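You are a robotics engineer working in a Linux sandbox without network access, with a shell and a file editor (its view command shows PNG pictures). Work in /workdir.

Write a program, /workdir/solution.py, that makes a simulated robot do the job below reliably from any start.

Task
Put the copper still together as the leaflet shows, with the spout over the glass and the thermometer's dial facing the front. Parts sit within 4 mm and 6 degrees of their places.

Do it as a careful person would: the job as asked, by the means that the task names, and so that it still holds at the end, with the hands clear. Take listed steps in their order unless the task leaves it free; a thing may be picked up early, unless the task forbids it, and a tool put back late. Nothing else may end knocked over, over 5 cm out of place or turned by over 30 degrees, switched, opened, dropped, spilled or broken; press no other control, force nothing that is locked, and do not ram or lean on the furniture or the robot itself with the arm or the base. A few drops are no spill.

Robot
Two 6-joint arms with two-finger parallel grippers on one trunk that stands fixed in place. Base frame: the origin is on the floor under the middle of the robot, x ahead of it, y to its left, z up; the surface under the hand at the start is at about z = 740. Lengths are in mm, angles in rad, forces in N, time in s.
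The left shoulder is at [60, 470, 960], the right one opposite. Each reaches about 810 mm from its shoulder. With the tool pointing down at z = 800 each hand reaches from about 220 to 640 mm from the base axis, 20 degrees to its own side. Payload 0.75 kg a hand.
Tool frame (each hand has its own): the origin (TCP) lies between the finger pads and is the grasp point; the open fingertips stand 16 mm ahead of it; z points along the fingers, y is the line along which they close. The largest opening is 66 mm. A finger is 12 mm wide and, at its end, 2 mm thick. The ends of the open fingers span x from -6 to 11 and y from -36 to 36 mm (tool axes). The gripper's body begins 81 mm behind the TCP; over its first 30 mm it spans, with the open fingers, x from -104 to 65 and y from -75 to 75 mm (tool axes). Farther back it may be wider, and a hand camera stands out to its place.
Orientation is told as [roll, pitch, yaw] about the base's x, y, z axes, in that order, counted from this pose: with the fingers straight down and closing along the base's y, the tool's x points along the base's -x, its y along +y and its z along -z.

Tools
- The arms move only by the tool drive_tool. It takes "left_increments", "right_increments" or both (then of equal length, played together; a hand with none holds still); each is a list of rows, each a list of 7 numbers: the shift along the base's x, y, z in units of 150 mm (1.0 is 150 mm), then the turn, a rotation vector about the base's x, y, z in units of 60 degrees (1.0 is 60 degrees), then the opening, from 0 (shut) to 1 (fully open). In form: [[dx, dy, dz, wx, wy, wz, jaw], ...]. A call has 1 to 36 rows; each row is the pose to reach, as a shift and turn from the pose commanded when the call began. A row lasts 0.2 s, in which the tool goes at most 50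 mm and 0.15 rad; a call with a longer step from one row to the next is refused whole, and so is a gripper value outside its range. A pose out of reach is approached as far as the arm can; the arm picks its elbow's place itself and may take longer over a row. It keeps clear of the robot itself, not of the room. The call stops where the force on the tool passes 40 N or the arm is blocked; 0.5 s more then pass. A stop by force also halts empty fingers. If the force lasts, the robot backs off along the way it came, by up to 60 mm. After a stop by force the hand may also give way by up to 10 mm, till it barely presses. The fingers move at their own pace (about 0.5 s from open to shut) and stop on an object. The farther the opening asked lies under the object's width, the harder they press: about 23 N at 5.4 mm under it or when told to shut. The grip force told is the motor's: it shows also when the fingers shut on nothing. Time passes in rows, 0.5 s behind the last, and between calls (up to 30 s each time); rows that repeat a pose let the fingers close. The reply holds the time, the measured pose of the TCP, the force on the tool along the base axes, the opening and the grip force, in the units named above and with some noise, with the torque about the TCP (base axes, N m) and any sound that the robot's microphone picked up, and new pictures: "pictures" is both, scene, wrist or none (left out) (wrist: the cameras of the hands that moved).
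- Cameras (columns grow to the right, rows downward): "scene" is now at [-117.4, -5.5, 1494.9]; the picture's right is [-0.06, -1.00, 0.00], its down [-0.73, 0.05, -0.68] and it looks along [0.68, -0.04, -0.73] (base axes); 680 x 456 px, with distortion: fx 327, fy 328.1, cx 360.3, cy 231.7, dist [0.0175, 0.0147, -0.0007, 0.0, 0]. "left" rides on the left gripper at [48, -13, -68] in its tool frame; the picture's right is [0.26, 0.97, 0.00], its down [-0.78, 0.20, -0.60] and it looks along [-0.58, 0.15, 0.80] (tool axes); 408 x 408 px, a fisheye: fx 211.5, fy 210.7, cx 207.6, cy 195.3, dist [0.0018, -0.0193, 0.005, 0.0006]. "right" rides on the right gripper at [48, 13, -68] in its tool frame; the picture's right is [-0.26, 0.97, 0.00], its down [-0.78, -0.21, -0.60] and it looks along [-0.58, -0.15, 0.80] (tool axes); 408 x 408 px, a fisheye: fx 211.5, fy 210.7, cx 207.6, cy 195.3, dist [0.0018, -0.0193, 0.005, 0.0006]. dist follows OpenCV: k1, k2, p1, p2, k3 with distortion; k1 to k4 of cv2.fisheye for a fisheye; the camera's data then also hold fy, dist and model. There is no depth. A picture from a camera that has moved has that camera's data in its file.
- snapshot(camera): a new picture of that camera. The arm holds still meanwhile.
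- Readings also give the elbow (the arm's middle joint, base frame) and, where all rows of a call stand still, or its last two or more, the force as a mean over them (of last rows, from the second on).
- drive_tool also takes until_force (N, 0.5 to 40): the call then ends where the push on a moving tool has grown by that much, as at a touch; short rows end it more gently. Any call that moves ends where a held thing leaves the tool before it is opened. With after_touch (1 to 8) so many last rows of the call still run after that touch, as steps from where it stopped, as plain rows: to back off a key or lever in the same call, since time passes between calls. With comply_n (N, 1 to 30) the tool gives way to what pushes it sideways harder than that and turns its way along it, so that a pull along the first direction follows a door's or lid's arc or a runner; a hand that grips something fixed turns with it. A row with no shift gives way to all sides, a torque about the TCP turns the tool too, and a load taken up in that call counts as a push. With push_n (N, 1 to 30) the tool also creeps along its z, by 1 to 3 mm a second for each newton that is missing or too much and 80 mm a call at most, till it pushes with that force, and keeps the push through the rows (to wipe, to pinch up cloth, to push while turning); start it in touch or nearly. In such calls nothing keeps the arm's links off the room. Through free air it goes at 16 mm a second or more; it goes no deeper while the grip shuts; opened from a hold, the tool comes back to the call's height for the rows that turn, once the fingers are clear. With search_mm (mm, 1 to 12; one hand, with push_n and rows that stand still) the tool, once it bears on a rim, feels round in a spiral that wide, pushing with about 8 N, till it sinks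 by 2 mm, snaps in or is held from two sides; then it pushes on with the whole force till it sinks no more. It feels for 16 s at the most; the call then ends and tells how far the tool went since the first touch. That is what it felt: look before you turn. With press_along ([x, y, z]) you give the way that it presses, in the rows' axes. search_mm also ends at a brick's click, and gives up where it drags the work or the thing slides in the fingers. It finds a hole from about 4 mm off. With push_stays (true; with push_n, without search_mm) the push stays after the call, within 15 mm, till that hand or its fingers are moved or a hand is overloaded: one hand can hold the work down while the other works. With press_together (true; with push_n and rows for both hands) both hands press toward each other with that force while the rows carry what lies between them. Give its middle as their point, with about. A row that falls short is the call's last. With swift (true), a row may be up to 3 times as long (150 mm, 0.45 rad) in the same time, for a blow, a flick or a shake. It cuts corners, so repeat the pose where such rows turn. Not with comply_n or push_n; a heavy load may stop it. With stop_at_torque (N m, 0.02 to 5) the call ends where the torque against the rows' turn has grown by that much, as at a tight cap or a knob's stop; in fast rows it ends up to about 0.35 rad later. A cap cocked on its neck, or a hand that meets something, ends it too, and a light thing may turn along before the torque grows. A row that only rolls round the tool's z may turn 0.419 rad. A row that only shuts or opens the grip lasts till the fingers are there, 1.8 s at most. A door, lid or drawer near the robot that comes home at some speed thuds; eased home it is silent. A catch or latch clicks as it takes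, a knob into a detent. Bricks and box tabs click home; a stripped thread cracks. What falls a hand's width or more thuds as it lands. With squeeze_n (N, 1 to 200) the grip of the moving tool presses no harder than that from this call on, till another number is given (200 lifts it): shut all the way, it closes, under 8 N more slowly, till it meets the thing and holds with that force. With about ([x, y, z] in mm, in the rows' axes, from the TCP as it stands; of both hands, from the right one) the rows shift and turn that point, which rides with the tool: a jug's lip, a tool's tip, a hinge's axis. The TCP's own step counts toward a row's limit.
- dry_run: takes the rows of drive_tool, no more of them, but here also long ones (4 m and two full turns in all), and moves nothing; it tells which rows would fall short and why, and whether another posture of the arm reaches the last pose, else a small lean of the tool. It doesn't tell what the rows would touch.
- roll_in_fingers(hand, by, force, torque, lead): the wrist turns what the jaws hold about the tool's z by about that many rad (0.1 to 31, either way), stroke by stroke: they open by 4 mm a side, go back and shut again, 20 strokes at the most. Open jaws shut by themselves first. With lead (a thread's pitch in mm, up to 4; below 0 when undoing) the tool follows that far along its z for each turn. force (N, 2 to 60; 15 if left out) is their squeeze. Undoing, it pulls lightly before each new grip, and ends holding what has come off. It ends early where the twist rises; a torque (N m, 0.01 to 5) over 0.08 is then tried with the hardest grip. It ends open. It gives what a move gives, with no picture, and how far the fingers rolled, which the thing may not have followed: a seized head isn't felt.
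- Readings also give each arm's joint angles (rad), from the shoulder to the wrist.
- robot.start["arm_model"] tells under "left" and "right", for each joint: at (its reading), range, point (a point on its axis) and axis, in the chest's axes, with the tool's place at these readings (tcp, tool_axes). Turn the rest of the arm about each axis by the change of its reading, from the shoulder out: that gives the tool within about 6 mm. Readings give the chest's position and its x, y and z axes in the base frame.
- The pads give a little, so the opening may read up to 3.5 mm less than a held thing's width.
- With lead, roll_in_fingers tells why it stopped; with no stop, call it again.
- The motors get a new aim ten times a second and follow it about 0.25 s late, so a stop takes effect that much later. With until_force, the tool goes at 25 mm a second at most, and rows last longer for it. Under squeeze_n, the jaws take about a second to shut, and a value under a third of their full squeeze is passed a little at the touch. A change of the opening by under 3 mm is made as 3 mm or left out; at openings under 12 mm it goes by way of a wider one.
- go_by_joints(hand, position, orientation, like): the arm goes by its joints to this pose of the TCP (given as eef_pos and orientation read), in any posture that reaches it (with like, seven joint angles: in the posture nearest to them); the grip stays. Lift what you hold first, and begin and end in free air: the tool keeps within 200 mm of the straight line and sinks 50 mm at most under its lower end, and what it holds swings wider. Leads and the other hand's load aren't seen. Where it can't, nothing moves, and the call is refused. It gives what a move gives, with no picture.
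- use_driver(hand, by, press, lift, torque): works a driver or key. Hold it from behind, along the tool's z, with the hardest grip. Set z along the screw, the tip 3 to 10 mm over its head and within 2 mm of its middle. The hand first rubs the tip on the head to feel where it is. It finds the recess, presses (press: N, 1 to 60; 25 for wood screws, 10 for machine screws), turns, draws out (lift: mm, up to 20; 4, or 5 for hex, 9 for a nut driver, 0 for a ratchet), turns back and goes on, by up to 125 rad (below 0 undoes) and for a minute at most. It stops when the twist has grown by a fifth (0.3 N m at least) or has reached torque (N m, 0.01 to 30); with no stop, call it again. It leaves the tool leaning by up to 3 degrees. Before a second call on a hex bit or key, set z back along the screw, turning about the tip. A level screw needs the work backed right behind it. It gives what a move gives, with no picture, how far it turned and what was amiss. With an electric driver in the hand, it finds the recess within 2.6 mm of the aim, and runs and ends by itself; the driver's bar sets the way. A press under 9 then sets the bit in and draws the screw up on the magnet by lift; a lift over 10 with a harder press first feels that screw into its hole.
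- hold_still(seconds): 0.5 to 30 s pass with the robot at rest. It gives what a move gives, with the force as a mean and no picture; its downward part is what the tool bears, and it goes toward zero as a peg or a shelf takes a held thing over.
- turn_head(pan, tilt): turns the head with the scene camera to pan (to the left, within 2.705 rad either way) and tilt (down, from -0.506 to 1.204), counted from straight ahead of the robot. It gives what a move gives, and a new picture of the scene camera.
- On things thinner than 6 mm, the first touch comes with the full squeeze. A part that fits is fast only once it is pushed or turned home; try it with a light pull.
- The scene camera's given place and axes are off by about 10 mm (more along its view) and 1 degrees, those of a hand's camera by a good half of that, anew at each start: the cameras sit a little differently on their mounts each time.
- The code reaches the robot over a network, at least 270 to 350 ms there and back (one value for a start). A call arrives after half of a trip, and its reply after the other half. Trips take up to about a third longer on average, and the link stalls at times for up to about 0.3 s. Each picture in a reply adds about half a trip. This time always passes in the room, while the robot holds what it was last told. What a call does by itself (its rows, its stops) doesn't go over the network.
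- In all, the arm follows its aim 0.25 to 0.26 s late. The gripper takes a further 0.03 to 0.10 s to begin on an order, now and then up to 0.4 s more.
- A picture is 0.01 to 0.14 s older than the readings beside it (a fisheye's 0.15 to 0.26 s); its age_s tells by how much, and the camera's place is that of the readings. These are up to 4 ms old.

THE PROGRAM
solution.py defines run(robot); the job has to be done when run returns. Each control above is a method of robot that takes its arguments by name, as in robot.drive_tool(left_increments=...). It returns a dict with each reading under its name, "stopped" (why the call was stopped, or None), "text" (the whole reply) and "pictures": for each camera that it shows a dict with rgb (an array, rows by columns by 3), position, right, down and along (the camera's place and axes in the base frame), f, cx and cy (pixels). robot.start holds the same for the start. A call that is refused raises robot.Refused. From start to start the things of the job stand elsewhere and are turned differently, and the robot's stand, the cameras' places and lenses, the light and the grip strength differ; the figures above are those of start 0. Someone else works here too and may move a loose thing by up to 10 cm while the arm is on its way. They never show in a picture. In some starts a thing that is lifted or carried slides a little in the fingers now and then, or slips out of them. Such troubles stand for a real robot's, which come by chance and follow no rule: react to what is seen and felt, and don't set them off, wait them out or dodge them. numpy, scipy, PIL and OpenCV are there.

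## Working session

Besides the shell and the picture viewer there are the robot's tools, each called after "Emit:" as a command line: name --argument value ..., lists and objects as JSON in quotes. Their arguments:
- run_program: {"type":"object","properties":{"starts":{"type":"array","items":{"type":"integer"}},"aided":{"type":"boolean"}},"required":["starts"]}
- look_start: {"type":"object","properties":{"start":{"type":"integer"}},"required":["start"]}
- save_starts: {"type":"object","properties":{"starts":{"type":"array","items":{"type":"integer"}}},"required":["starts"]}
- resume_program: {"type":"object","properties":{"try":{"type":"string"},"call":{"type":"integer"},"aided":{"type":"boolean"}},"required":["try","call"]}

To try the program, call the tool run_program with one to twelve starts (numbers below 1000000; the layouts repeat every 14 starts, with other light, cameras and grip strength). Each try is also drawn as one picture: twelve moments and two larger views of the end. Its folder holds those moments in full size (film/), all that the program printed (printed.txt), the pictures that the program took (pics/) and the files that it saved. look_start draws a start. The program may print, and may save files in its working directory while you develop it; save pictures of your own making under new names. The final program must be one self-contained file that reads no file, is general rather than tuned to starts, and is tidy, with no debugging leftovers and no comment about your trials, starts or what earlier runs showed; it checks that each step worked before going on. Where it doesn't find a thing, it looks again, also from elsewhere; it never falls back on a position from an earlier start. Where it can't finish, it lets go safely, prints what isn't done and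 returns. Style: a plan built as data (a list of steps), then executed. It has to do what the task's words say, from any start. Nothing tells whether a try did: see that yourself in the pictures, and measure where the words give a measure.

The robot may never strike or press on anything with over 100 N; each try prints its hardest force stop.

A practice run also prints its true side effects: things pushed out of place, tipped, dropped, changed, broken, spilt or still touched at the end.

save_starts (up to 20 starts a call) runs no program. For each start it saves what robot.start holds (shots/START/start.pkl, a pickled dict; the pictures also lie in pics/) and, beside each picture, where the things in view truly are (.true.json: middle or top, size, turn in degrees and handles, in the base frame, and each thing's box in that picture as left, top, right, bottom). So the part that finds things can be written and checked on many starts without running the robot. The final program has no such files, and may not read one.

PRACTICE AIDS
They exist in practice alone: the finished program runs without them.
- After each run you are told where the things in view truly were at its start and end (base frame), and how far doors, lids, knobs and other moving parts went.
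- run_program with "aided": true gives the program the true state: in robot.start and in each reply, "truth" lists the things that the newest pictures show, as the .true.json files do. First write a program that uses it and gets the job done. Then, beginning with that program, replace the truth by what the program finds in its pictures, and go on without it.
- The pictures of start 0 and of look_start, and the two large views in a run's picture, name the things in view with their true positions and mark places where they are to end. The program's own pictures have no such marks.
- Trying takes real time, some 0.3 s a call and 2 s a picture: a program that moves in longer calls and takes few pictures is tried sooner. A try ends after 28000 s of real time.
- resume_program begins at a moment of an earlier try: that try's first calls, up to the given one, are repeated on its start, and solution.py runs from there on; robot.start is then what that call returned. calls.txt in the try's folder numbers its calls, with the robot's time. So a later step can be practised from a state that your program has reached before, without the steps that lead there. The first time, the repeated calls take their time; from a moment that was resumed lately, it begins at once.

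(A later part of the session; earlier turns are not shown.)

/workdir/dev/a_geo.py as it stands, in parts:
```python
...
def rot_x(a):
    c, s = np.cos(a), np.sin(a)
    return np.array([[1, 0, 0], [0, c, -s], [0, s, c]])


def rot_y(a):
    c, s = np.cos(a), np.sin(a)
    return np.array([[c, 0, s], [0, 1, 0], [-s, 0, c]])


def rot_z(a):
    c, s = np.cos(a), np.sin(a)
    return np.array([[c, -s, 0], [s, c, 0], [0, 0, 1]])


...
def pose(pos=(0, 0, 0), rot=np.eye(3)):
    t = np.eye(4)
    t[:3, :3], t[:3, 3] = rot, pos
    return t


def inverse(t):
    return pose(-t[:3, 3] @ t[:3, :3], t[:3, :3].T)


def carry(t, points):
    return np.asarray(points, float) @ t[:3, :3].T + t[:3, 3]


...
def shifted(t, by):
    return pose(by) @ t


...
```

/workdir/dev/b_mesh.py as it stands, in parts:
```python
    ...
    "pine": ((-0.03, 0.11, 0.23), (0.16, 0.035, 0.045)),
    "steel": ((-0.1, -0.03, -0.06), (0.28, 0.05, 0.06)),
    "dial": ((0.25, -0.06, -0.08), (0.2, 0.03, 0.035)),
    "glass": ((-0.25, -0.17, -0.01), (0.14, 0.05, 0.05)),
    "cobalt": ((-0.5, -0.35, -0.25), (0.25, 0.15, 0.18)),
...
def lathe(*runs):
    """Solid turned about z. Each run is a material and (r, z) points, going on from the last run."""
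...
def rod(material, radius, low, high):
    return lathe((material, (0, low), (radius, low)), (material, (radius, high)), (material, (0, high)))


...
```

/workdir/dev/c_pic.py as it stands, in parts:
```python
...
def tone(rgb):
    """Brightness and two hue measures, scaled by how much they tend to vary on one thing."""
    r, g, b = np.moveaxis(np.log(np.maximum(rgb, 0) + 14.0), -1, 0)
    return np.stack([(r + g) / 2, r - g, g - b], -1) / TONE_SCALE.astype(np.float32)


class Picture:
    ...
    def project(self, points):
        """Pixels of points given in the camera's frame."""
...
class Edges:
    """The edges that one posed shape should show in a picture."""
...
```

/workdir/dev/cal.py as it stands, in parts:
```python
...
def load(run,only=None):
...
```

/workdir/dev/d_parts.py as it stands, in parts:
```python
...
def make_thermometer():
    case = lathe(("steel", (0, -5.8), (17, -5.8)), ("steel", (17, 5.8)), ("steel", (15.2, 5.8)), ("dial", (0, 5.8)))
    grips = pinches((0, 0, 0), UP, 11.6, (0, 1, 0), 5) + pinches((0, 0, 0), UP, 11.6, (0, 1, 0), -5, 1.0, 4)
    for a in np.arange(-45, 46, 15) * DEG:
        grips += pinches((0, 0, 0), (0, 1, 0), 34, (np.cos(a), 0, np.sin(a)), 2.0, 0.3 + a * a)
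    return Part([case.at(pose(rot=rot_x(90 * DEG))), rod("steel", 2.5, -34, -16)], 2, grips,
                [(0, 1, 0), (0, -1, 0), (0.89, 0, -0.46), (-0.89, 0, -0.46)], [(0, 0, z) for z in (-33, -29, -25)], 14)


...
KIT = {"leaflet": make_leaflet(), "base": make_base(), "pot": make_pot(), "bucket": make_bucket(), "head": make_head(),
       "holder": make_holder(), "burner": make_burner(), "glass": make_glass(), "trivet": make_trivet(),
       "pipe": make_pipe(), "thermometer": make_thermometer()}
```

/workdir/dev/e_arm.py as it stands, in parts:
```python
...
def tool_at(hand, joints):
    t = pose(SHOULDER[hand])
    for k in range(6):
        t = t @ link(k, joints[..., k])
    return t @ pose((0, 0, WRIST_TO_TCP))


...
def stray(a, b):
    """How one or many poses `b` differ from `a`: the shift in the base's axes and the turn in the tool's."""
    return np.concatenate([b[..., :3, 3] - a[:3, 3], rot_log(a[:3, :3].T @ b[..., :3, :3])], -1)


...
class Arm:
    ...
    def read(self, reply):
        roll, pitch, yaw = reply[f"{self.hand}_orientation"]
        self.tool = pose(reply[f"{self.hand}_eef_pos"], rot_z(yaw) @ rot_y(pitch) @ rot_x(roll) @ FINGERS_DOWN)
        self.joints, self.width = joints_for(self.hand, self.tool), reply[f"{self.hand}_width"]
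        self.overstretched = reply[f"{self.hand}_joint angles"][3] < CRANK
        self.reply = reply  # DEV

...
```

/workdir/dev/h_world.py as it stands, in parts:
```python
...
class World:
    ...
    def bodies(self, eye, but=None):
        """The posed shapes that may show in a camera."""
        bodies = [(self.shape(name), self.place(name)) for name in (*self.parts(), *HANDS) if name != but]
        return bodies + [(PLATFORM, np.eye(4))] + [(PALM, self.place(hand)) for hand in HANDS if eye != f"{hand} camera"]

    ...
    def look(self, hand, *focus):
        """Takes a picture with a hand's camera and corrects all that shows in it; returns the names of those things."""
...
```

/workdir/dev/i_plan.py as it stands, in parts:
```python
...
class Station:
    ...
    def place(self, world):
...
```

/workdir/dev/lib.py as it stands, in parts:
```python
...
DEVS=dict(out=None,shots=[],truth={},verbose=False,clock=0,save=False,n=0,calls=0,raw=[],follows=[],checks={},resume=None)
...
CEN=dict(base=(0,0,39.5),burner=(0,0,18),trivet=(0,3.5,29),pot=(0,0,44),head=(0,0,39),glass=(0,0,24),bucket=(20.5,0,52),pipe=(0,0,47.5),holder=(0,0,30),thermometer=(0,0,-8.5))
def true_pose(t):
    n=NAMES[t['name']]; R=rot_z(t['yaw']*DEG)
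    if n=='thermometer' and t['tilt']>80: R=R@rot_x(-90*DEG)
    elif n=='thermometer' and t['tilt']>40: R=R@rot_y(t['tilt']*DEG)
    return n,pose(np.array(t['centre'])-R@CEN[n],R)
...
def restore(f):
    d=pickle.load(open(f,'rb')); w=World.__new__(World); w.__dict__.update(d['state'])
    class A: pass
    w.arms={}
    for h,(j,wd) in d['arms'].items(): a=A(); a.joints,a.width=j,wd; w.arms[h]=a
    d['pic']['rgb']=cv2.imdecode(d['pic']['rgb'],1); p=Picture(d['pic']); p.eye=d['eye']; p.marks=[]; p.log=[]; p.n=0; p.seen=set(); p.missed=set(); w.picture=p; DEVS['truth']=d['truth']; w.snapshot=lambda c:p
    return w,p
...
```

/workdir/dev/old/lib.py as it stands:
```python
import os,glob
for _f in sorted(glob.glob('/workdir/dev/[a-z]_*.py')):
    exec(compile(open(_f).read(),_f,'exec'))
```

Emit:
run_program --starts '[28,30,31,32,34,35,36,37,38,39,40]' --aided true

```text
start 28: the program ran to its end; ended at 342 s after 123 calls; force stops 0; side effects: none; picture: runs/016_start28/film.png
truly, at the start (base frame, mm): still base middle [359.0, -82.0, 779.0], turned 87.0 degrees; spirit burner middle [326.0, 295.0, 758.0], turned 93.0 degrees; iron trivet middle [711.0, 192.0, 769.0], turned -51.0 degrees; copper pot middle [454.0, 178.0, 784.0], turned 4.0 degrees; onion head middle [617.0, 353.0, 779.0], turned -132.0 degrees; tasting glass middle [383.0, -504.0, 764.0], turned 141.0 degrees; cooling bucket middle [442.0, -356.0, 792.0], turned -63.0 degrees; swan neck pipe middle [643.0, -277.0, 799.0], turned -85.0 degrees; dial thermometer middle [799.0, -394.0, 753.0], turned 160.0 degrees
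truly, at the end (base frame, mm): still base middle [359.0, -82.0, 779.0], turned 87.0 degrees; spirit burner middle [326.0, 295.0, 758.0], turned 93.0 degrees; iron trivet middle [711.0, 192.0, 769.0], turned -51.0 degrees; copper pot middle [454.0, 178.0, 784.0], turned 4.0 degrees; onion head middle [617.0, 353.0, 779.0], turned -132.0 degrees; tasting glass middle [383.0, -504.0, 764.0], turned 141.0 degrees; cooling bucket middle [442.0, -356.0, 792.0], turned -63.0 degrees; swan neck pipe middle [643.0, -277.0, 799.0], turned -85.0 degrees; dial thermometer middle [799.0, -394.0, 753.0], turned 160.0 degrees; still leaflet middle [810.0, -116.0, 873.0], turned -87.0 degrees; pipe holder middle [645.0, -305.0, 770.0], turned -85.0 degrees

start 30: the program ran to its end; ended at 212 s after 85 calls; force stops 0; side effects: none; picture: runs/016_start30/film.png
truly, at the start (base frame, mm): still base middle [452.0, -56.0, 779.0], turned 0.0 degrees; spirit burner middle [623.0, 147.0, 758.0], turned 140.0 degrees; iron trivet middle [526.0, 309.0, 769.0], turned 143.0 degrees; copper pot middle [322.0, 326.0, 784.0], turned -116.0 degrees; onion head middle [725.0, 322.0, 779.0], turned -59.0 degrees; tasting glass middle [404.0, -383.0, 764.0], turned -124.0 degrees; cooling bucket middle [445.0, -262.0, 792.0], turned 70.0 degrees; swan neck pipe middle [636.0, -257.0, 799.0], turned -80.0 degrees; dial thermometer middle [706.0, -367.0, 766.0], turned -138.0 degrees
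truly, at the end (base frame, mm): still base middle [452.0, -56.0, 779.0], turned 0.0 degrees; spirit burner middle [623.0, 147.0, 758.0], turned 140.0 degrees; iron trivet middle [526.0, 309.0, 769.0], turned 143.0 degrees; copper pot middle [322.0, 326.0, 784.0], turned -116.0 degrees; onion head middle [725.0, 322.0, 779.0], turned -59.0 degrees; tasting glass middle [404.0, -383.0, 764.0], turned -124.0 degrees; cooling bucket middle [445.0, -262.0, 792.0], turned 70.0 degrees; swan neck pipe middle [636.0, -257.0, 799.0], turned -80.0 degrees; dial thermometer middle [706.0, -367.0, 766.0], turned -138.0 degrees

start 31: the program ran to its end; ended at 195 s after 81 calls; force stops 0; side effects: none; picture: runs/016_start31/film.png
truly, at the start (base frame, mm): still base middle [481.0, 89.0, 779.0], turned 161.0 degrees; spirit burner middle [552.0, 271.0, 758.0], turned -162.0 degrees; iron trivet middle [581.0, 391.0, 769.0], turned 95.0 degrees; copper pot middle [315.0, 359.0, 784.0], turned -61.0 degrees; onion head middle [756.0, 501.0, 779.0], turned 84.0 degrees; tasting glass middle [500.0, -302.0, 764.0], turned -58.0 degrees; cooling bucket middle [457.0, -133.0, 792.0], turned 96.0 degrees; swan neck pipe middle [613.0, -203.0, 799.0], turned -93.0 degrees; dial thermometer middle [597.0, -479.0, 753.0], turned 87.0 degrees; pipe holder middle [612.0, -230.0, 770.0], turned -93.0 degrees
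truly, at the end (base frame, mm): still base middle [481.0, 89.0, 779.0], turned 161.0 degrees; spirit burner middle [552.0, 271.0, 758.0], turned -162.0 degrees; iron trivet middle [581.0, 391.0, 769.0], turned 95.0 degrees; copper pot middle [315.0, 359.0, 784.0], turned -61.0 degrees; onion head middle [756.0, 501.0, 779.0], turned 84.0 degrees; tasting glass middle [500.0, -302.0, 764.0], turned -58.0 degrees; cooling bucket middle [457.0, -133.0, 792.0], turned 96.0 degrees; swan neck pipe middle [613.0, -203.0, 799.0], turned -93.0 degrees; dial thermometer middle [597.0, -479.0, 753.0], turned 87.0 degrees; pipe holder middle [612.0, -230.0, 770.0], turned -93.0 degrees; still leaflet middle [812.0, 26.0, 873.0], turned -94.0 degrees

start 32: the program ran to its end; ended at 199 s after 80 calls; force stops 0; side effects: none; picture: runs/016_start32/film.png
truly, at the start (base frame, mm): still base middle [446.0, -23.0, 779.0], turned 174.0 degrees; spirit burner middle [780.0, 299.0, 758.0], turned -91.0 degrees; iron trivet middle [656.0, 232.0, 769.0], turned -97.0 degrees; copper pot middle [482.0, 225.0, 784.0], turned -13.0 degrees; onion head middle [517.0, 395.0, 779.0], turned -128.0 degrees; tasting glass middle [539.0, -379.0, 764.0], turned -66.0 degrees; cooling bucket middle [516.0, -263.0, 792.0], turned 109.0 degrees; swan neck pipe middle [657.0, -292.0, 799.0], turned -92.0 degrees; dial thermometer middle [610.0, -480.0, 746.0], turned -95.0 degrees; pipe holder middle [656.0, -320.0, 770.0], turned -92.0 degrees
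truly, at the end (base frame, mm): still base middle [446.0, -23.0, 779.0], turned 174.0 degrees; spirit burner middle [780.0, 299.0, 758.0], turned -91.0 degrees; iron trivet middle [656.0, 232.0, 769.0], turned -97.0 degrees; copper pot middle [482.0, 225.0, 784.0], turned -13.0 degrees; onion head middle [517.0, 395.0, 779.0], turned -128.0 degrees; tasting glass middle [539.0, -379.0, 764.0], turned -66.0 degrees; cooling bucket middle [516.0, -263.0, 792.0], turned 109.0 degrees; swan neck pipe middle [657.0, -292.0, 799.0], turned -92.0 degrees; dial thermometer middle [610.0, -480.0, 746.0], turned -95.0 degrees; still leaflet middle [880.0, -62.0, 873.0], turned -86.0 degrees; pipe holder middle [656.0, -320.0, 770.0], turned -92.0 degrees

start 34: the program ran to its end; ended at 203 s after 81 calls; force stops 0; side effects: none; picture: runs/016_start34/film.png
truly, at the start (base frame, mm): still base middle [436.0, 13.0, 779.0], turned 10.0 degrees; spirit burner middle [558.0, 316.0, 758.0], turned 149.0 degrees; iron trivet middle [679.0, 274.0, 769.0], turned 157.0 degrees; copper pot middle [414.0, 221.0, 784.0], turned 88.0 degrees; onion head middle [626.0, 455.0, 779.0], turned 145.0 degrees; tasting glass middle [416.0, -419.0, 764.0], turned -170.0 degrees; cooling bucket middle [408.0, -232.0, 792.0], turned 101.0 degrees; swan neck pipe middle [622.0, -256.0, 799.0], turned -86.0 degrees; dial thermometer middle [792.0, -389.0, 753.0], turned 178.0 degrees
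truly, at the end (base frame, mm): still base middle [436.0, 13.0, 779.0], turned 10.0 degrees; spirit burner middle [558.0, 316.0, 758.0], turned 149.0 degrees; iron trivet middle [679.0, 274.0, 769.0], turned 157.0 degrees; copper pot middle [414.0, 221.0, 784.0], turned 88.0 degrees; onion head middle [626.0, 455.0, 779.0], turned 145.0 degrees; tasting glass middle [416.0, -419.0, 764.0], turned -170.0 degrees; cooling bucket middle [408.0, -232.0, 792.0], turned 101.0 degrees; swan neck pipe middle [622.0, -256.0, 799.0], turned -86.0 degrees; dial thermometer middle [792.0, -389.0, 753.0], turned 178.0 degrees; pipe holder middle [624.0, -283.0, 770.0], turned -86.0 degrees

start 35: the program ran to its end; ended at 201 s after 80 calls; force stops 0; side effects: none; picture: runs/016_start35/film.png
truly, at the start (base frame, mm): still base middle [423.0, -60.0, 779.0], turned -160.0 degrees; spirit burner middle [532.0, 132.0, 758.0], turned 132.0 degrees; iron trivet middle [651.0, 236.0, 769.0], turned -66.0 degrees; copper pot middle [407.0, 306.0, 784.0], turned 17.0 degrees; onion head middle [737.0, 382.0, 779.0], turned -173.0 degrees; tasting glass middle [471.0, -509.0, 764.0], turned -43.0 degrees; cooling bucket middle [493.0, -321.0, 792.0], turned 8.0 degrees; swan neck pipe middle [670.0, -310.0, 799.0], turned -108.0 degrees; dial thermometer middle [633.0, -477.0, 746.0], turned -32.0 degrees; pipe holder middle [662.0, -336.0, 770.0], turned -108.0 degrees
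truly, at the end (base frame, mm): still base middle [423.0, -60.0, 779.0], turned -160.0 degrees; spirit burner middle [532.0, 132.0, 758.0], turned 132.0 degrees; iron trivet middle [651.0, 236.0, 769.0], turned -66.0 degrees; copper pot middle [407.0, 306.0, 784.0], turned 17.0 degrees; onion head middle [737.0, 382.0, 779.0], turned -173.0 degrees; tasting glass middle [471.0, -509.0, 764.0], turned -43.0 degrees; cooling bucket middle [493.0, -321.0, 792.0], turned 8.0 degrees; swan neck pipe middle [670.0, -310.0, 799.0], turned -108.0 degrees; dial thermometer middle [633.0, -477.0, 746.0], turned -32.0 degrees

start 36: the program ran to its end; ended at 336 s after 119 calls; force stops 0; side effects: none; picture: runs/016_start36/film.png
truly, at the start (base frame, mm): still base middle [377.0, 28.0, 779.0], turned -2.0 degrees; spirit burner middle [432.0, 461.0, 758.0], turned -178.0 degrees; iron trivet middle [679.0, 289.0, 769.0], turned 89.0 degrees; copper pot middle [440.0, 310.0, 784.0], turned -10.0 degrees; onion head middle [649.0, 513.0, 779.0], turned -146.0 degrees; tasting glass middle [544.0, -252.0, 764.0], turned -9.0 degrees; cooling bucket middle [484.0, -152.0, 792.0], turned -5.0 degrees; swan neck pipe middle [650.0, -186.0, 799.0], turned -91.0 degrees; dial thermometer middle [642.0, -344.0, 766.0], turned -40.0 degrees
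truly, at the end (base frame, mm): still base middle [377.0, 28.0, 779.0], turned -2.0 degrees; spirit burner middle [432.0, 461.0, 758.0], turned -178.0 degrees; iron trivet middle [679.0, 289.0, 769.0], turned 89.0 degrees; copper pot middle [440.0, 310.0, 784.0], turned -10.0 degrees; onion head middle [649.0, 513.0, 779.0], turned -146.0 degrees; tasting glass middle [544.0, -252.0, 764.0], turned -9.0 degrees; cooling bucket middle [447.0, -98.0, 792.0], turned -3.0 degrees; swan neck pipe middle [650.0, -186.0, 799.0], turned -91.0 degrees; dial thermometer middle [642.0, -344.0, 766.0], turned -40.0 degrees

start 37: the program ran to its end; ended at 196 s after 80 calls; force stops 0; side effects: none; picture: runs/016_start37/film.png
truly, at the start (base frame, mm): still base middle [451.0, -3.0, 779.0], turned -151.0 degrees; spirit burner middle [714.0, 337.0, 758.0], turned -85.0 degrees; iron trivet middle [607.0, 230.0, 769.0], turned 2.0 degrees; copper pot middle [388.0, 275.0, 784.0], turned 6.0 degrees; onion head middle [405.0, 522.0, 779.0], turned -28.0 degrees; tasting glass middle [517.0, -371.0, 764.0], turned -89.0 degrees; cooling bucket middle [323.0, -254.0, 792.0], turned 135.0 degrees; swan neck pipe middle [626.0, -294.0, 799.0], turned -107.0 degrees; dial thermometer middle [642.0, -468.0, 746.0], turned -52.0 degrees; pipe holder middle [618.0, -321.0, 770.0], turned -107.0 degrees
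truly, at the end (base frame, mm): still base middle [451.0, -3.0, 779.0], turned -151.0 degrees; spirit burner middle [714.0, 337.0, 758.0], turned -85.0 degrees; iron trivet middle [607.0, 230.0, 769.0], turned 2.0 degrees; copper pot middle [388.0, 275.0, 784.0], turned 6.0 degrees; onion head middle [405.0, 522.0, 779.0], turned -28.0 degrees; tasting glass middle [517.0, -371.0, 764.0], turned -89.0 degrees; cooling bucket middle [323.0, -254.0, 792.0], turned 135.0 degrees; swan neck pipe middle [626.0, -294.0, 799.0], turned -107.0 degrees; dial thermometer middle [642.0, -468.0, 746.0], turned -52.0 degrees; still leaflet middle [821.0, -14.0, 873.0], turned -91.0 degrees

start 38: the program ran to its end; ended at 196 s after 80 calls; force stops 0; side effects: none; picture: runs/016_start38/film.png
truly, at the start (base frame, mm): still base middle [470.0, -5.0, 779.0], turned 0.0 degrees; spirit burner middle [349.0, 368.0, 758.0], turned 48.0 degrees; iron trivet middle [647.0, 315.0, 769.0], turned 52.0 degrees; copper pot middle [410.0, 225.0, 784.0], turned 147.0 degrees; onion head middle [618.0, 483.0, 779.0], turned 138.0 degrees; tasting glass middle [515.0, -407.0, 764.0], turned -67.0 degrees; cooling bucket middle [399.0, -286.0, 792.0], turned -12.0 degrees; swan neck pipe middle [594.0, -256.0, 799.0], turned -86.0 degrees; dial thermometer middle [650.0, -432.0, 746.0], turned -5.0 degrees; pipe holder middle [596.0, -283.0, 770.0], turned -86.0 degrees
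truly, at the end (base frame, mm): still base middle [470.0, -5.0, 779.0], turned 0.0 degrees; spirit burner middle [349.0, 368.0, 758.0], turned 48.0 degrees; iron trivet middle [647.0, 315.0, 769.0], turned 52.0 degrees; copper pot middle [410.0, 225.0, 784.0], turned 147.0 degrees; onion head middle [618.0, 483.0, 779.0], turned 138.0 degrees; tasting glass middle [515.0, -407.0, 764.0], turned -67.0 degrees; cooling bucket middle [399.0, -286.0, 792.0], turned -12.0 degrees; swan neck pipe middle [594.0, -256.0, 799.0], turned -86.0 degrees; dial thermometer middle [702.0, -389.0, 746.0], turned -5.0 degrees; pipe holder middle [596.0, -283.0, 770.0], turned -86.0 degrees

start 39: the program ran to its end; ended at 200 s after 79 calls; force stops 0; side effects: none; picture: runs/016_start39/film.png
truly, at the start (base frame, mm): still base middle [351.0, -121.0, 779.0], turned -76.0 degrees; spirit burner middle [514.0, 487.0, 758.0], turned -113.0 degrees; iron trivet middle [626.0, 106.0, 769.0], turned 35.0 degrees; copper pot middle [356.0, 269.0, 784.0], turned 166.0 degrees; onion head middle [510.0, 298.0, 779.0], turned -175.0 degrees; tasting glass middle [376.0, -435.0, 764.0], turned -107.0 degrees; cooling bucket middle [628.0, -50.0, 792.0], turned -10.0 degrees; swan neck pipe middle [611.0, -232.0, 799.0], turned -108.0 degrees; dial thermometer middle [524.0, -476.0, 753.0], turned -107.0 degrees; pipe holder middle [602.0, -258.0, 770.0], turned -108.0 degrees
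truly, at the end (base frame, mm): still base middle [351.0, -121.0, 779.0], turned -76.0 degrees; spirit burner middle [514.0, 487.0, 758.0], turned -113.0 degrees; iron trivet middle [626.0, 106.0, 769.0], turned 35.0 degrees; copper pot middle [356.0, 269.0, 784.0], turned 166.0 degrees; onion head middle [510.0, 298.0, 779.0], turned -175.0 degrees; tasting glass middle [376.0, -435.0, 764.0], turned -107.0 degrees; cooling bucket middle [628.0, -50.0, 792.0], turned -10.0 degrees; swan neck pipe middle [611.0, -232.0, 799.0], turned -108.0 degrees; dial thermometer middle [524.0, -476.0, 753.0], turned -107.0 degrees; pipe holder middle [602.0, -258.0, 770.0], turned -108.0 degrees; still leaflet middle [838.0, -36.0, 873.0], turned -86.0 degrees

start 40: the program ran to its end; ended at 211 s after 82 calls; force stops 0; side effects: none; picture: runs/016_start40/film.png
truly, at the start (base frame, mm): still base middle [395.0, -114.0, 779.0], turned -59.0 degrees; spirit burner middle [449.0, 331.0, 758.0], turned 42.0 degrees; iron trivet middle [589.0, 178.0, 769.0], turned 26.0 degrees; copper pot middle [383.0, 198.0, 784.0], turned -14.0 degrees; onion head middle [613.0, 396.0, 779.0], turned 125.0 degrees; tasting glass middle [443.0, -387.0, 764.0], turned -40.0 degrees; cooling bucket middle [736.0, -341.0, 792.0], turned -62.0 degrees; swan neck pipe middle [593.0, -219.0, 799.0], turned -91.0 degrees; dial thermometer middle [660.0, -306.0, 746.0], turned -45.0 degrees; pipe holder middle [593.0, -246.0, 770.0], turned -91.0 degrees
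truly, at the end (base frame, mm): still base middle [395.0, -114.0, 779.0], turned -59.0 degrees; spirit burner middle [449.0, 331.0, 758.0], turned 42.0 degrees; iron trivet middle [589.0, 178.0, 769.0], turned 26.0 degrees; copper pot middle [383.0, 198.0, 784.0], turned -14.0 degrees; onion head middle [613.0, 396.0, 779.0], turned 125.0 degrees; tasting glass middle [443.0, -387.0, 764.0], turned -40.0 degrees; cooling bucket middle [751.0, -291.0, 792.0], turned -62.0 degrees; swan neck pipe middle [593.0, -219.0, 799.0], turned -91.0 degrees; dial thermometer middle [660.0, -306.0, 746.0], turned -45.0 degrees; still leaflet middle [816.0, 49.0, 873.0], turned -84.0 degrees; pipe holder middle [593.0, -246.0, 770.0], turned -91.0 degrees
```

```bash
cd /workdir/dev
grep -E "HITCH|STOP|stretch|after|Error|END" ../runs/016_*/out.txt | sed 's/.*016_start//; s/out.txt://' | cut -c1-170; cat > t28.py <<'E'
from lib import *
import sys
M={}
for d in sorted(glob.glob(f'/workdir/runs/{sys.argv[1]}*')):
    raw,fol=pickle.load(open(d+'/raw.pkl','rb'))
    for f in fol:
        if f['free'] and f['done']:
            far=np.abs(f['path'][-1]-f['start']).max(); e=stray(tool_at(f['hand'],f['path'][-1]),tool_at(f['hand'],f['end']))
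            M.setdefault('big' if far>.3 else 'mid' if far>.03 else 'tiny',[]).append(e)
for k,v in M.items():
    v=np.array(v); print(k,len(v),'rms',np.sqrt((v**2).mean(0))*(1,1,1,1e3,1e3,1e3),'mean z',v[:,2].mean().round(1),'lat',np.percentile(np.hypot(v[:,0],v[:,1]),[50,90,99]),'z',np.percentile(v[:,2],[1,10,50,90,99]))
E
python t28.py 016; python t28.py 015
```

```text
28/END clock 342.3 real 372 cpu 46
30/STOP left None ['left hand out of reach, approached as far as the arm can: row 2 (row 2: the arm is stretched; short by 4.0 mm and 0.087 rad)']
30/stretch [0.0, 0.7, 0.0, 0.307, 0.0, 2.117, -0.002]
30/STOP left None ['left hand out of reach, approached as far as the arm can: row 1 (row 1: joint 5 at its end (1 is at the shoulder); short by 5.0 mm and 0.0 rad)']
30/stretch [0.0, 0.702, 0.0, 0.305, 0.0, 2.117, -0.002]
30/STOP left None ['left hand out of reach, approached as far as the arm can: row 1 (row 1: the arm is stretched; short by 6.0 mm and 0.0 rad)']
30/stretch [0.0, 0.702, 0.0, 0.305, 0.0, 2.119, -0.002]
30/after [-0.611, -0.005, 0.0, 1.436, 0.012, 1.662, -0.607]
30/END clock 211.7 real 236 cpu 20
31/END clock 194.6 real 203 cpu 20
32/END clock 198.7 real 223 cpu 23
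34/END clock 202.8 real 226 cpu 21
35/END clock 201.0 real 214 cpu 20
36/STOP left None ['left hand out of reach, approached as far as the arm can: row 2 (row 2: the arm is stretched; short by 4.0 mm and 0.07 rad)']
36/stretch [-0.003, 0.693, 0.0, 0.305, 0.005, 2.107, 0.002]
36/STOP left None ['left hand out of reach, approached as far as the arm can: row 1 (row 1: joint 5 at its end (1 is at the shoulder); short by 4.0 mm and 0.017 rad)']
36/stretch [-0.003, 0.723, 0.0, 0.269, 0.005, 2.14, 0.002]
36/STOP left None ['left hand out of reach, approached as far as the arm can: row 1 (row 1: joint 5 at its end (1 is at the shoulder); short by 5.0 mm and 0.0 rad)']
36/stretch [-0.003, 0.723, 0.0, 0.267, 0.005, 2.14, 0.002]
36/after [-0.609, -0.002, 0.0, 1.436, 0.014, 1.662, -0.607]
36/END clock 335.6 real 364 cpu 41
37/END clock 196.3 real 208 cpu 20
38/END clock 195.5 real 218 cpu 21
39/END clock 199.3 real 215 cpu 21
40/END clock 211.1 real 227 cpu 23
big 304 rms [1.2 1.2 1.9 3.4 4.4 3.5] mean z -0.4 lat [1.2 2.5 4.4] z [-4.8 -2.6 -0.4  1.5  5.1]
mid 150 rms [0.7 0.7 1.5 2.5 3.  3.1] mean z -0.0 lat [0.8 1.5 2. ] z [-4.4 -1.6 -0.1  1.5  3.6]
tiny 181 rms [0.7 0.7 1.1 2.5 3.  3. ] mean z 0.0 lat [0.8 1.5 2.1] z [-2.6 -1.3  0.1  1.2  3. ]
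big 263 rms [ 3.5  2.1  8.5 16.  24.3 10.9] mean z 0.1 lat [3.3 6.1 8.6] z [-16.2 -10.3  -0.6  11.5  20.6]
mid 100 rms [1.7 1.4 4.6 5.  7.3 4.2] mean z 1.1 lat [1.7 3.5 4.7] z [-9.5 -3.6  1.4  5.8 11.6]
tiny 28 rms [1.3 1.1 3.6 5.  5.9 4.2] mean z -0.3 lat [1.6 2.6 3.1] z [-6.3 -5.9 -0.2  4.7  6. ]
```

```bash
cd /workdir/dev; cat > thermo.py <<'E'
from lib import *
import re
DEVS['out']=open('/dev/null','w')
def load():
    """start -> list of (world, picture, true pose in the world's frame)"""
    out={}
    for d in sorted(glob.glob('/workdir/runs/016_*')):
        s=int(d.split('start')[1]); out[s]=[]
        for n in re.findall(r'THERMO (\d+)',open(d+'/out.txt').read()):
            w,p=restore(f'{d}/w{int(n):03d}.pkl'); w.look(p.eye.split()[0]); T=DEVS['truth']
            off=np.mean([carry(w.place(k),CEN[k])-T[k]['centre'] for k in ('pipe','holder') if k in T and k in w.trust],0)
            out[s].append((w,p,shifted(true_pose(T['thermometer'])[1],off*(1,1,0)),T['thermometer']['tilt']))
    return out
def crop(w,p,T,size=110,half=42):
    cam=w.place(p.eye); c=p.project(carry(inverse(cam),T[:3,3])); h=half*211/np.linalg.norm(T[:3,3]-cam[:3,3]); k=size/2/h
    return cv2.warpAffine(p.rgb[:,:,::-1].astype(np.uint8),np.array([[-k,0,size/2+k*c[0]],[0,-k,size/2+k*c[1]]]),(size,size),flags=cv2.INTER_CUBIC)
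if __name__=='__main__':
    D=load()
    rows=[np.hstack([crop(w,p,T,120) for w,p,T,_ in v]) for s,v in D.items()]
    cv2.imwrite('/workdir/pics/s.png',np.vstack(rows))
    for s,v in D.items(): print(s,v[0][3],[round(np.linalg.norm(T[:3,3]-w.place(p.eye)[:3,3])) for w,p,T,_ in v])
E
time python thermo.py
```

```text
28 62 [280, 235, 236, 232, 145, 148, 145]
30 0 [262, 192, 189, 236, 159, 157, 155]
31 62 [277, 233, 228, 227, 149, 153, 148]
32 90 [268, 238, 242, 250, 155, 151, 161]
34 62 [282, 232, 236, 232, 146, 149, 148]
35 90 [258, 238, 242, 242, 156, 155, 155]
36 0 [234, 185, 190, 188, 149, 156, 157]
37 90 [275, 250, 254, 249, 166, 170, 161]
38 90 [275, 255, 259, 250, 170, 236, 236]
39 62 [261, 231, 223, 231, 156, 156, 152]
40 90 [288, 231, 234, 233, 148, 150, 147]
real	0m5.350s
user	0m5.234s
sys	0m0.096s
```

View /workdir/pics/s.png

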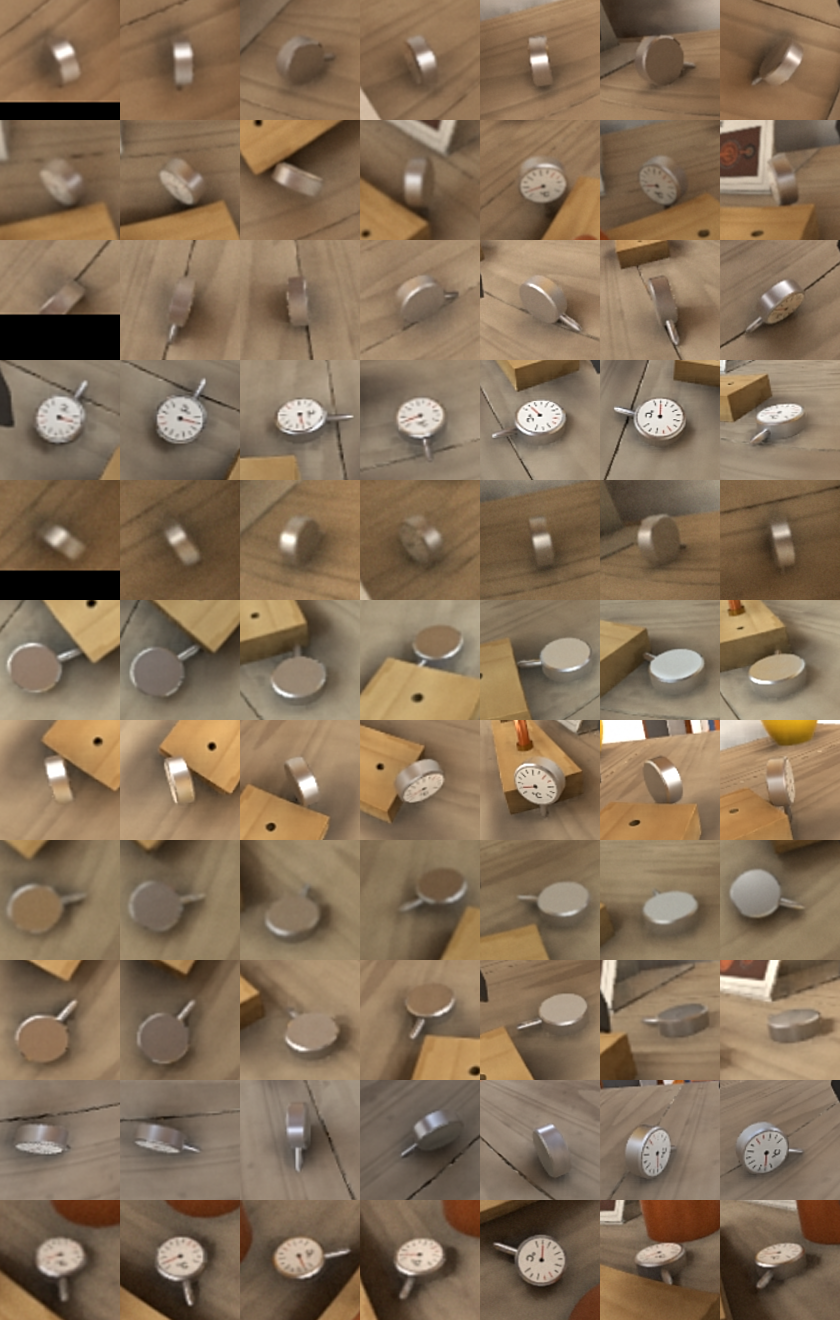

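```bash
cd /workdir/dev; python - <<'E'
s=open('d_parts.py').read()
s=s.replace('''    case = lathe(("steel", (0, -5.8), (17, -5.8)), ("steel", (17, 5.8)), ("steel", (15.2, 5.8)), ("dial", (0, 5.8)))''','''    case = lathe(("steel", (0, -5.8), (16.8, -5.8)), ("chrome", (16.8, 5.8)), ("steel", (0, 5.8)))''')
s=s.replace('rod("steel", 2.5, -34, -16)], 2','rod("chrome", 2.5, -34, -16)], 2')
open('d_parts.py','w').write(s)
s=open('b_mesh.py').read()
s=s.replace('''    "steel": ((-0.1, -0.03, -0.06), (0.28, 0.05, 0.06)),
    "dial": ((0.25, -0.06, -0.08), (0.2, 0.03, 0.035)),
''','''    "steel": ((0.1, -0.04, -0.07), (0.28, 0.05, 0.06)),
    "chrome": ((-0.1, -0.03, -0.06), (0.3, 0.05, 0.06)),
''')
open('b_mesh.py','w').write(s)
E
cat > t29.py <<'E'
from thermo import *
import sys
P=dict(sig=.9,k=3.,e0=.3,dil=1,bg=3.,chroma=1.)
for a in sys.argv[1:]: k,v=a.split('='); P[k]=float(v)
def ridges(p):
    t=cv2.GaussianBlur(tone(p.rgb),(0,0),P['sig']); gx,gy=(cv2.Sobel(t,-1,*d) for d in((1,0),(0,1)))
    sc=np.median(np.hypot(gx,gy)[60:-60,60:-60].reshape(-1,3),0); sc[1:]/=P['chroma']; gx/=sc; gy/=sc
    out=[]
    for a in np.arange(12)*np.pi/12:
        m=np.linalg.norm(gx*np.cos(a)+gy*np.sin(a),axis=-1); o=np.linalg.norm(gy*np.cos(a)-gx*np.sin(a),axis=-1)
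        z=np.maximum(m-o,0); z=np.maximum(z-cv2.GaussianBlur(z,(0,0),P['bg']),0)
        e=z/(z+P['k']/3)
        if P['dil']: e=cv2.GaussianBlur(cv2.dilate(e.astype(np.float32),cv2.getStructuringElement(cv2.MORPH_CROSS,(3,3))),(0,0),.6)
        out.append(e)
    return np.array(out)
G=np.stack(np.mgrid[-14:15:1.5,-14:15:1.5],-1).reshape(-1,2)
part=KIT['thermometer']; RESTS=[part.rests[0],shifted(part.rests[0],(0,0,12)),part.rests[1],part.rests[3]]
def votes(w,p,place,key):
    cam=w.place(p.eye)
    if key not in p.cache:
        e=Edges(p,cam,part.shape,place,[*w.bodies(p.eye,'thermometer'),(part.shape,place)],400); p.cache[key]=(e.pixels,e.normal)
    px,nn=p.cache[key]
    if len(px)<5: return np.zeros(len(G))
    c=p.project(carry(inverse(cam),place[:3,3]+np.c_[G,np.zeros(len(G))]))-p.project(carry(inverse(cam),place[:3,3]))
    at=np.clip(np.round(px+c[:,None]).astype(int),0,407); b=np.round(np.arctan2(nn[:,1],nn[:,0])/np.pi*12).astype(int)%12
    return (p.R[b,at[...,1],at[...,0]]-P['e0']).sum(1)
D=load()
try: C=pickle.load(open('/tmp/ecache.pkl','rb'))
except Exception: C={}
tot=[]
for s,v in D.items():
    if s==38: v=v[:5]
    T=v[-1][2]; res={}
    for i,(w,p,_,_) in enumerate(v): p.R=ridges(p); p.cache=C.setdefault((s,i),{})
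    H=[(r,y) for r in range(4) for y in range(0,180 if r<2 else 360,12)]
    pl=[pose((*T[:2,3],RESTS[r][2,3]),rot_z(y*DEG)@RESTS[r][:3,:3]) for r,y in H]
    V=np.array([[votes(w,p,q,h) for q,h in zip(pl,H)] for w,p,_,_ in v])
    good=np.array([abs(q[2,3]-T[2,3])<4 and q[:3,2]@T[:3,2]>.9 and abs(q[:3,1]@T[:3,1])>.9 for q in pl])[:,None]&(np.linalg.norm(G,axis=1)<5)
    line=[]
    for sel in ([0],[1],[0,1],[0,1,2],[0,1,2,3],range(len(v))):
        S=V[list(sel)].sum(0); line.append((S[good].max(),S[~good].max()))
    tot.append(line); print(s,v[0][3],' '.join(f'{a:4.0f}/{b:<4.0f}' for a,b in line))
tot=np.array(tot); print('ok',(tot[...,0]>tot[...,1]).sum(0),'min margin',(tot[...,0]-tot[...,1]).min(0),'mean',(tot[...,0]-tot[...,1]).mean(0))
pickle.dump(C,open('/tmp/ecache.pkl','wb'))
E
rm -f /tmp/ecache.pkl; time python t29.py
```

```text
28 62   16/15     24/23     38/34     70/59     94/78    193/159 
30 0   31/26     35/31     65/51     89/58    115/67    207/106 
31 62   15/16     32/29     44/42     67/57    101/80    205/162 
32 90   47/41     55/45    102/84    142/118   184/155   309/253 
34 62   27/23     23/24     47/42     71/65     91/89    173/158 
35 90    1/29     -1/34     -1/62    -16/94    -22/111   -19/182 
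36 0   30/30     34/36     64/53     89/59    136/74    279/122 
37 90    6/34     -3/35     -1/66     -5/102    -3/133   -17/251 
38 90   -7/21     -4/23    -15/44    -22/70    -26/89    -30/112 
39 62   13/34     20/37     28/71     45/105    61/147    68/269 
40 90   41/32     48/38     89/69    131/105   175/136   295/233 
ok [6 5 7 7 7 7] min margin [ -28.7  -38.3  -67.8 -110.2 -136.7 -267.5] mean [ -7.4  -8.2 -14.4 -20.9 -22.7 -31.2]
real	0m33.474s
user	0m32.677s
sys	0m0.702s
```

```bash
cd /workdir/dev; python - <<'E'
s=open('lib.py').read()
s=s.replace("R=R@rot_x(-90*DEG)","R=R@rot_x((90 if t['yaw'] in(-32,-52,-5) else -90)*DEG)").replace("R=R@rot_y(t['tilt']*DEG)","R=R@rot_y((-1 if t['yaw']==-107 else 1)*t['tilt']*DEG)")
open('lib.py','w').write(s)
s=open('t29.py').read()
s=s.replace("line.append((S[good].max(),S[~good].max()))","line.append((S[good].max(),S[~good&~disc].max(),S[disc&~good].max()))")
s=s.replace("    line=[]\n","    line=[]; disc=np.array([abs(q[2,3]-T[2,3])<4 and abs(q[:3,1]@T[:3,1])>.85 for q in pl])[:,None]&(np.linalg.norm(G,axis=1)<6)\n    if v[0][3]==0: good=disc.copy(); disc[0,0]=True\n    else: good=np.array([q[:3,2]@T[:3,2]>.7 for q in pl])[:,None]&disc\n")
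s=s.replace("f'{a:4.0f}/{b:<4.0f}' for a,b in line","f'{a:4.0f}/{a-b:3.0f}/{a-c:<3.0f}' for a,b,c in line")
s=s.replace("    tot.append(line); print(","    tot.append(line)\n    if len(sys.argv)<2: print(")
s=s[:s.index("tot=np.array(tot)")]+'''tot=np.array(tot)
for k,n in((1,'disc'),(2,'stem')):
    m=(tot[...,0]-tot[...,k])/np.abs(tot[...,0])*100; print(sys.argv[1:],n,(m>0).sum(0),'min',m.min(0).round(),'q',np.sort(m,0)[:4].mean(0).round())
pickle.dump(C,open('/tmp/ecache.pkl','wb'))
'''
open('t29.py','w').write(s)
E
rm /tmp/ecache.pkl; python t29.py; for a in sig=.6 sig=1.3 k=8 "k=1.5 e0=.45" dil=0 bg=6 chroma=.5 e0=.15 e0=.45; do python t29.py $a & [ $(jobs -r | wc -l) -ge 2 ] && wait -n; done; wait
```

```text
28 62   16/  1/1     24/  4/5     38/  7/6     70/ 38/11    94/ 51/16   193/114/34 
30 0   31/  5/43    35/  4/43    65/ 13/86    89/ 33/125  115/ 48/167  207/105/289
31 62   15/ -1/-1    32/  7/3     44/  5/2     67/ 17/10   101/ 39/21   205/ 76/43 
32 90   47/ 19/6     55/ 32/10   102/ 54/17   142/ 79/23   184/112/30   309/200/56 
34 62   27/  7/8     23/  0/-1    47/  6/5     71/ 26/6     91/ 36/3    173/ 80/15 
35 90   40/ 22/8     31/ 19/7     72/ 43/16   109/ 66/20   137/ 78/18   271/159/48 
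36 0   30/  0/42    34/ -2/46    64/ 11/88    89/ 30/129  136/ 75/187  279/176/341
37 90   34/  5/5     34/ 21/8     67/ 30/13   104/ 53/23   134/ 67/31   264/186/41 
38 90   38/ 15/8     39/ 23/10    76/ 39/19   110/ 56/22   144/ 76/36   190/119/42 
39 62   34/  0/5     36/  6/10    69/ 10/15   104/ 27/28   142/ 49/39   277/177/56 
40 90   41/ 11/9     48/ 15/11    89/ 35/20   131/ 69/26   175/100/40   295/183/63 
[] disc [10 10 11 11 11 11] min [-4. -5. 12. 26. 34. 37.] q [ 2.  6. 15. 31. 39. 48.]
[] stem [10 10 11 11 11 11] min [-4. -6.  4.  8.  3.  9.] q [ 7. 10. 12. 14. 12. 15.]
['sig=.6'] disc [10  9 11 11 11 11] min [-2. -5.  9. 24. 36. 34.] q [ 5.  6. 14. 31. 38. 45.]
['sig=.6'] stem [10 10 11 11 11 11] min [ -3. -10.   6.   6.   1.   8.] q [ 7. 10. 11. 12. 11. 14.]
['sig=1.3'] disc [ 8 10 11 11 11 11] min [-12.  -7.  12.  23.  32.  38.] q [-4.  4. 15. 29. 40. 49.]
['sig=1.3'] stem [10 10 11 11 11 11] min [-8. -1.  4. 13.  9. 10.] q [ 7. 14. 14. 16. 15. 17.]
['k=8'] disc [ 8  9 11 11 11 11] min [-11. -10.  11.  39.  49.  62.] q [-5.  5. 17. 44. 64. 78.]
['k=8'] stem [11 11 11 11 11 11] min [11.  9.  4. 20. 19. 22.] q [18. 18. 22. 26. 24. 26.]
['k=1.5', 'e0=.45'] disc [ 9  9 11 11 11 11] min [-16.  -8.  15.  33.  44.  50.] q [-4.  2. 18. 42. 52. 64.]
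['k=1.5', 'e0=.45'] stem [11 10 11 11 11 11] min [ 3. -9.  9. 14.  5. 14.] q [12. 11. 18. 19. 17. 20.]
['dil=0'] disc [ 8  9 11 11 11 11] min [-89. -30.   3.  33.  59.  97.] q [-24.  -8.  11.  49.  77. 102.]
['dil=0'] stem [10 11 11 11 11 11] min [-6.  3. 16.  6. 21. 12.] q [ 6. 15. 22. 20. 23. 18.]
['bg=6'] disc [ 7 10 11 11 11 11] min [-6. -5. 11. 23. 32. 37.] q [-3.  6. 14. 27. 35. 43.]
['bg=6'] stem [10 10 11 11 11 11] min [-3. -5.  4.  9.  6.  7.] q [ 8. 11. 12. 13. 13. 14.]
['chroma=.5'] disc [10  9 11 11 11 11] min [-1. -6. 10. 24. 33. 34.] q [ 3.  4. 13. 29. 39. 51.]
['chroma=.5'] stem [10 10 11 11 11 11] min [-1. -5.  4.  7.  6. 13.] q [10. 11. 12. 13. 13. 16.]
['e0=.15'] disc [ 9  9 11 11 11 11] min [-13.  -5.   8.  16.  24.  25.] q [-2.  3. 11. 20. 26. 31.]
['e0=.15'] stem [10 10 11 11 10 11] min [-17.  -8.   2.   1.  -2.   1.] q [0. 7. 6. 7. 6. 8.]
['e0=.45'] disc [ 7  9 11 11 11 11] min [-56. -12.  16.  46.  59.  75.] q [-16.   1.  19.  57.  76.  93.]
['e0=.45'] stem [11 11 11 11 11 11] min [20.  2. 10. 25. 20. 25.] q [24. 17. 26. 30. 26. 30.]
```

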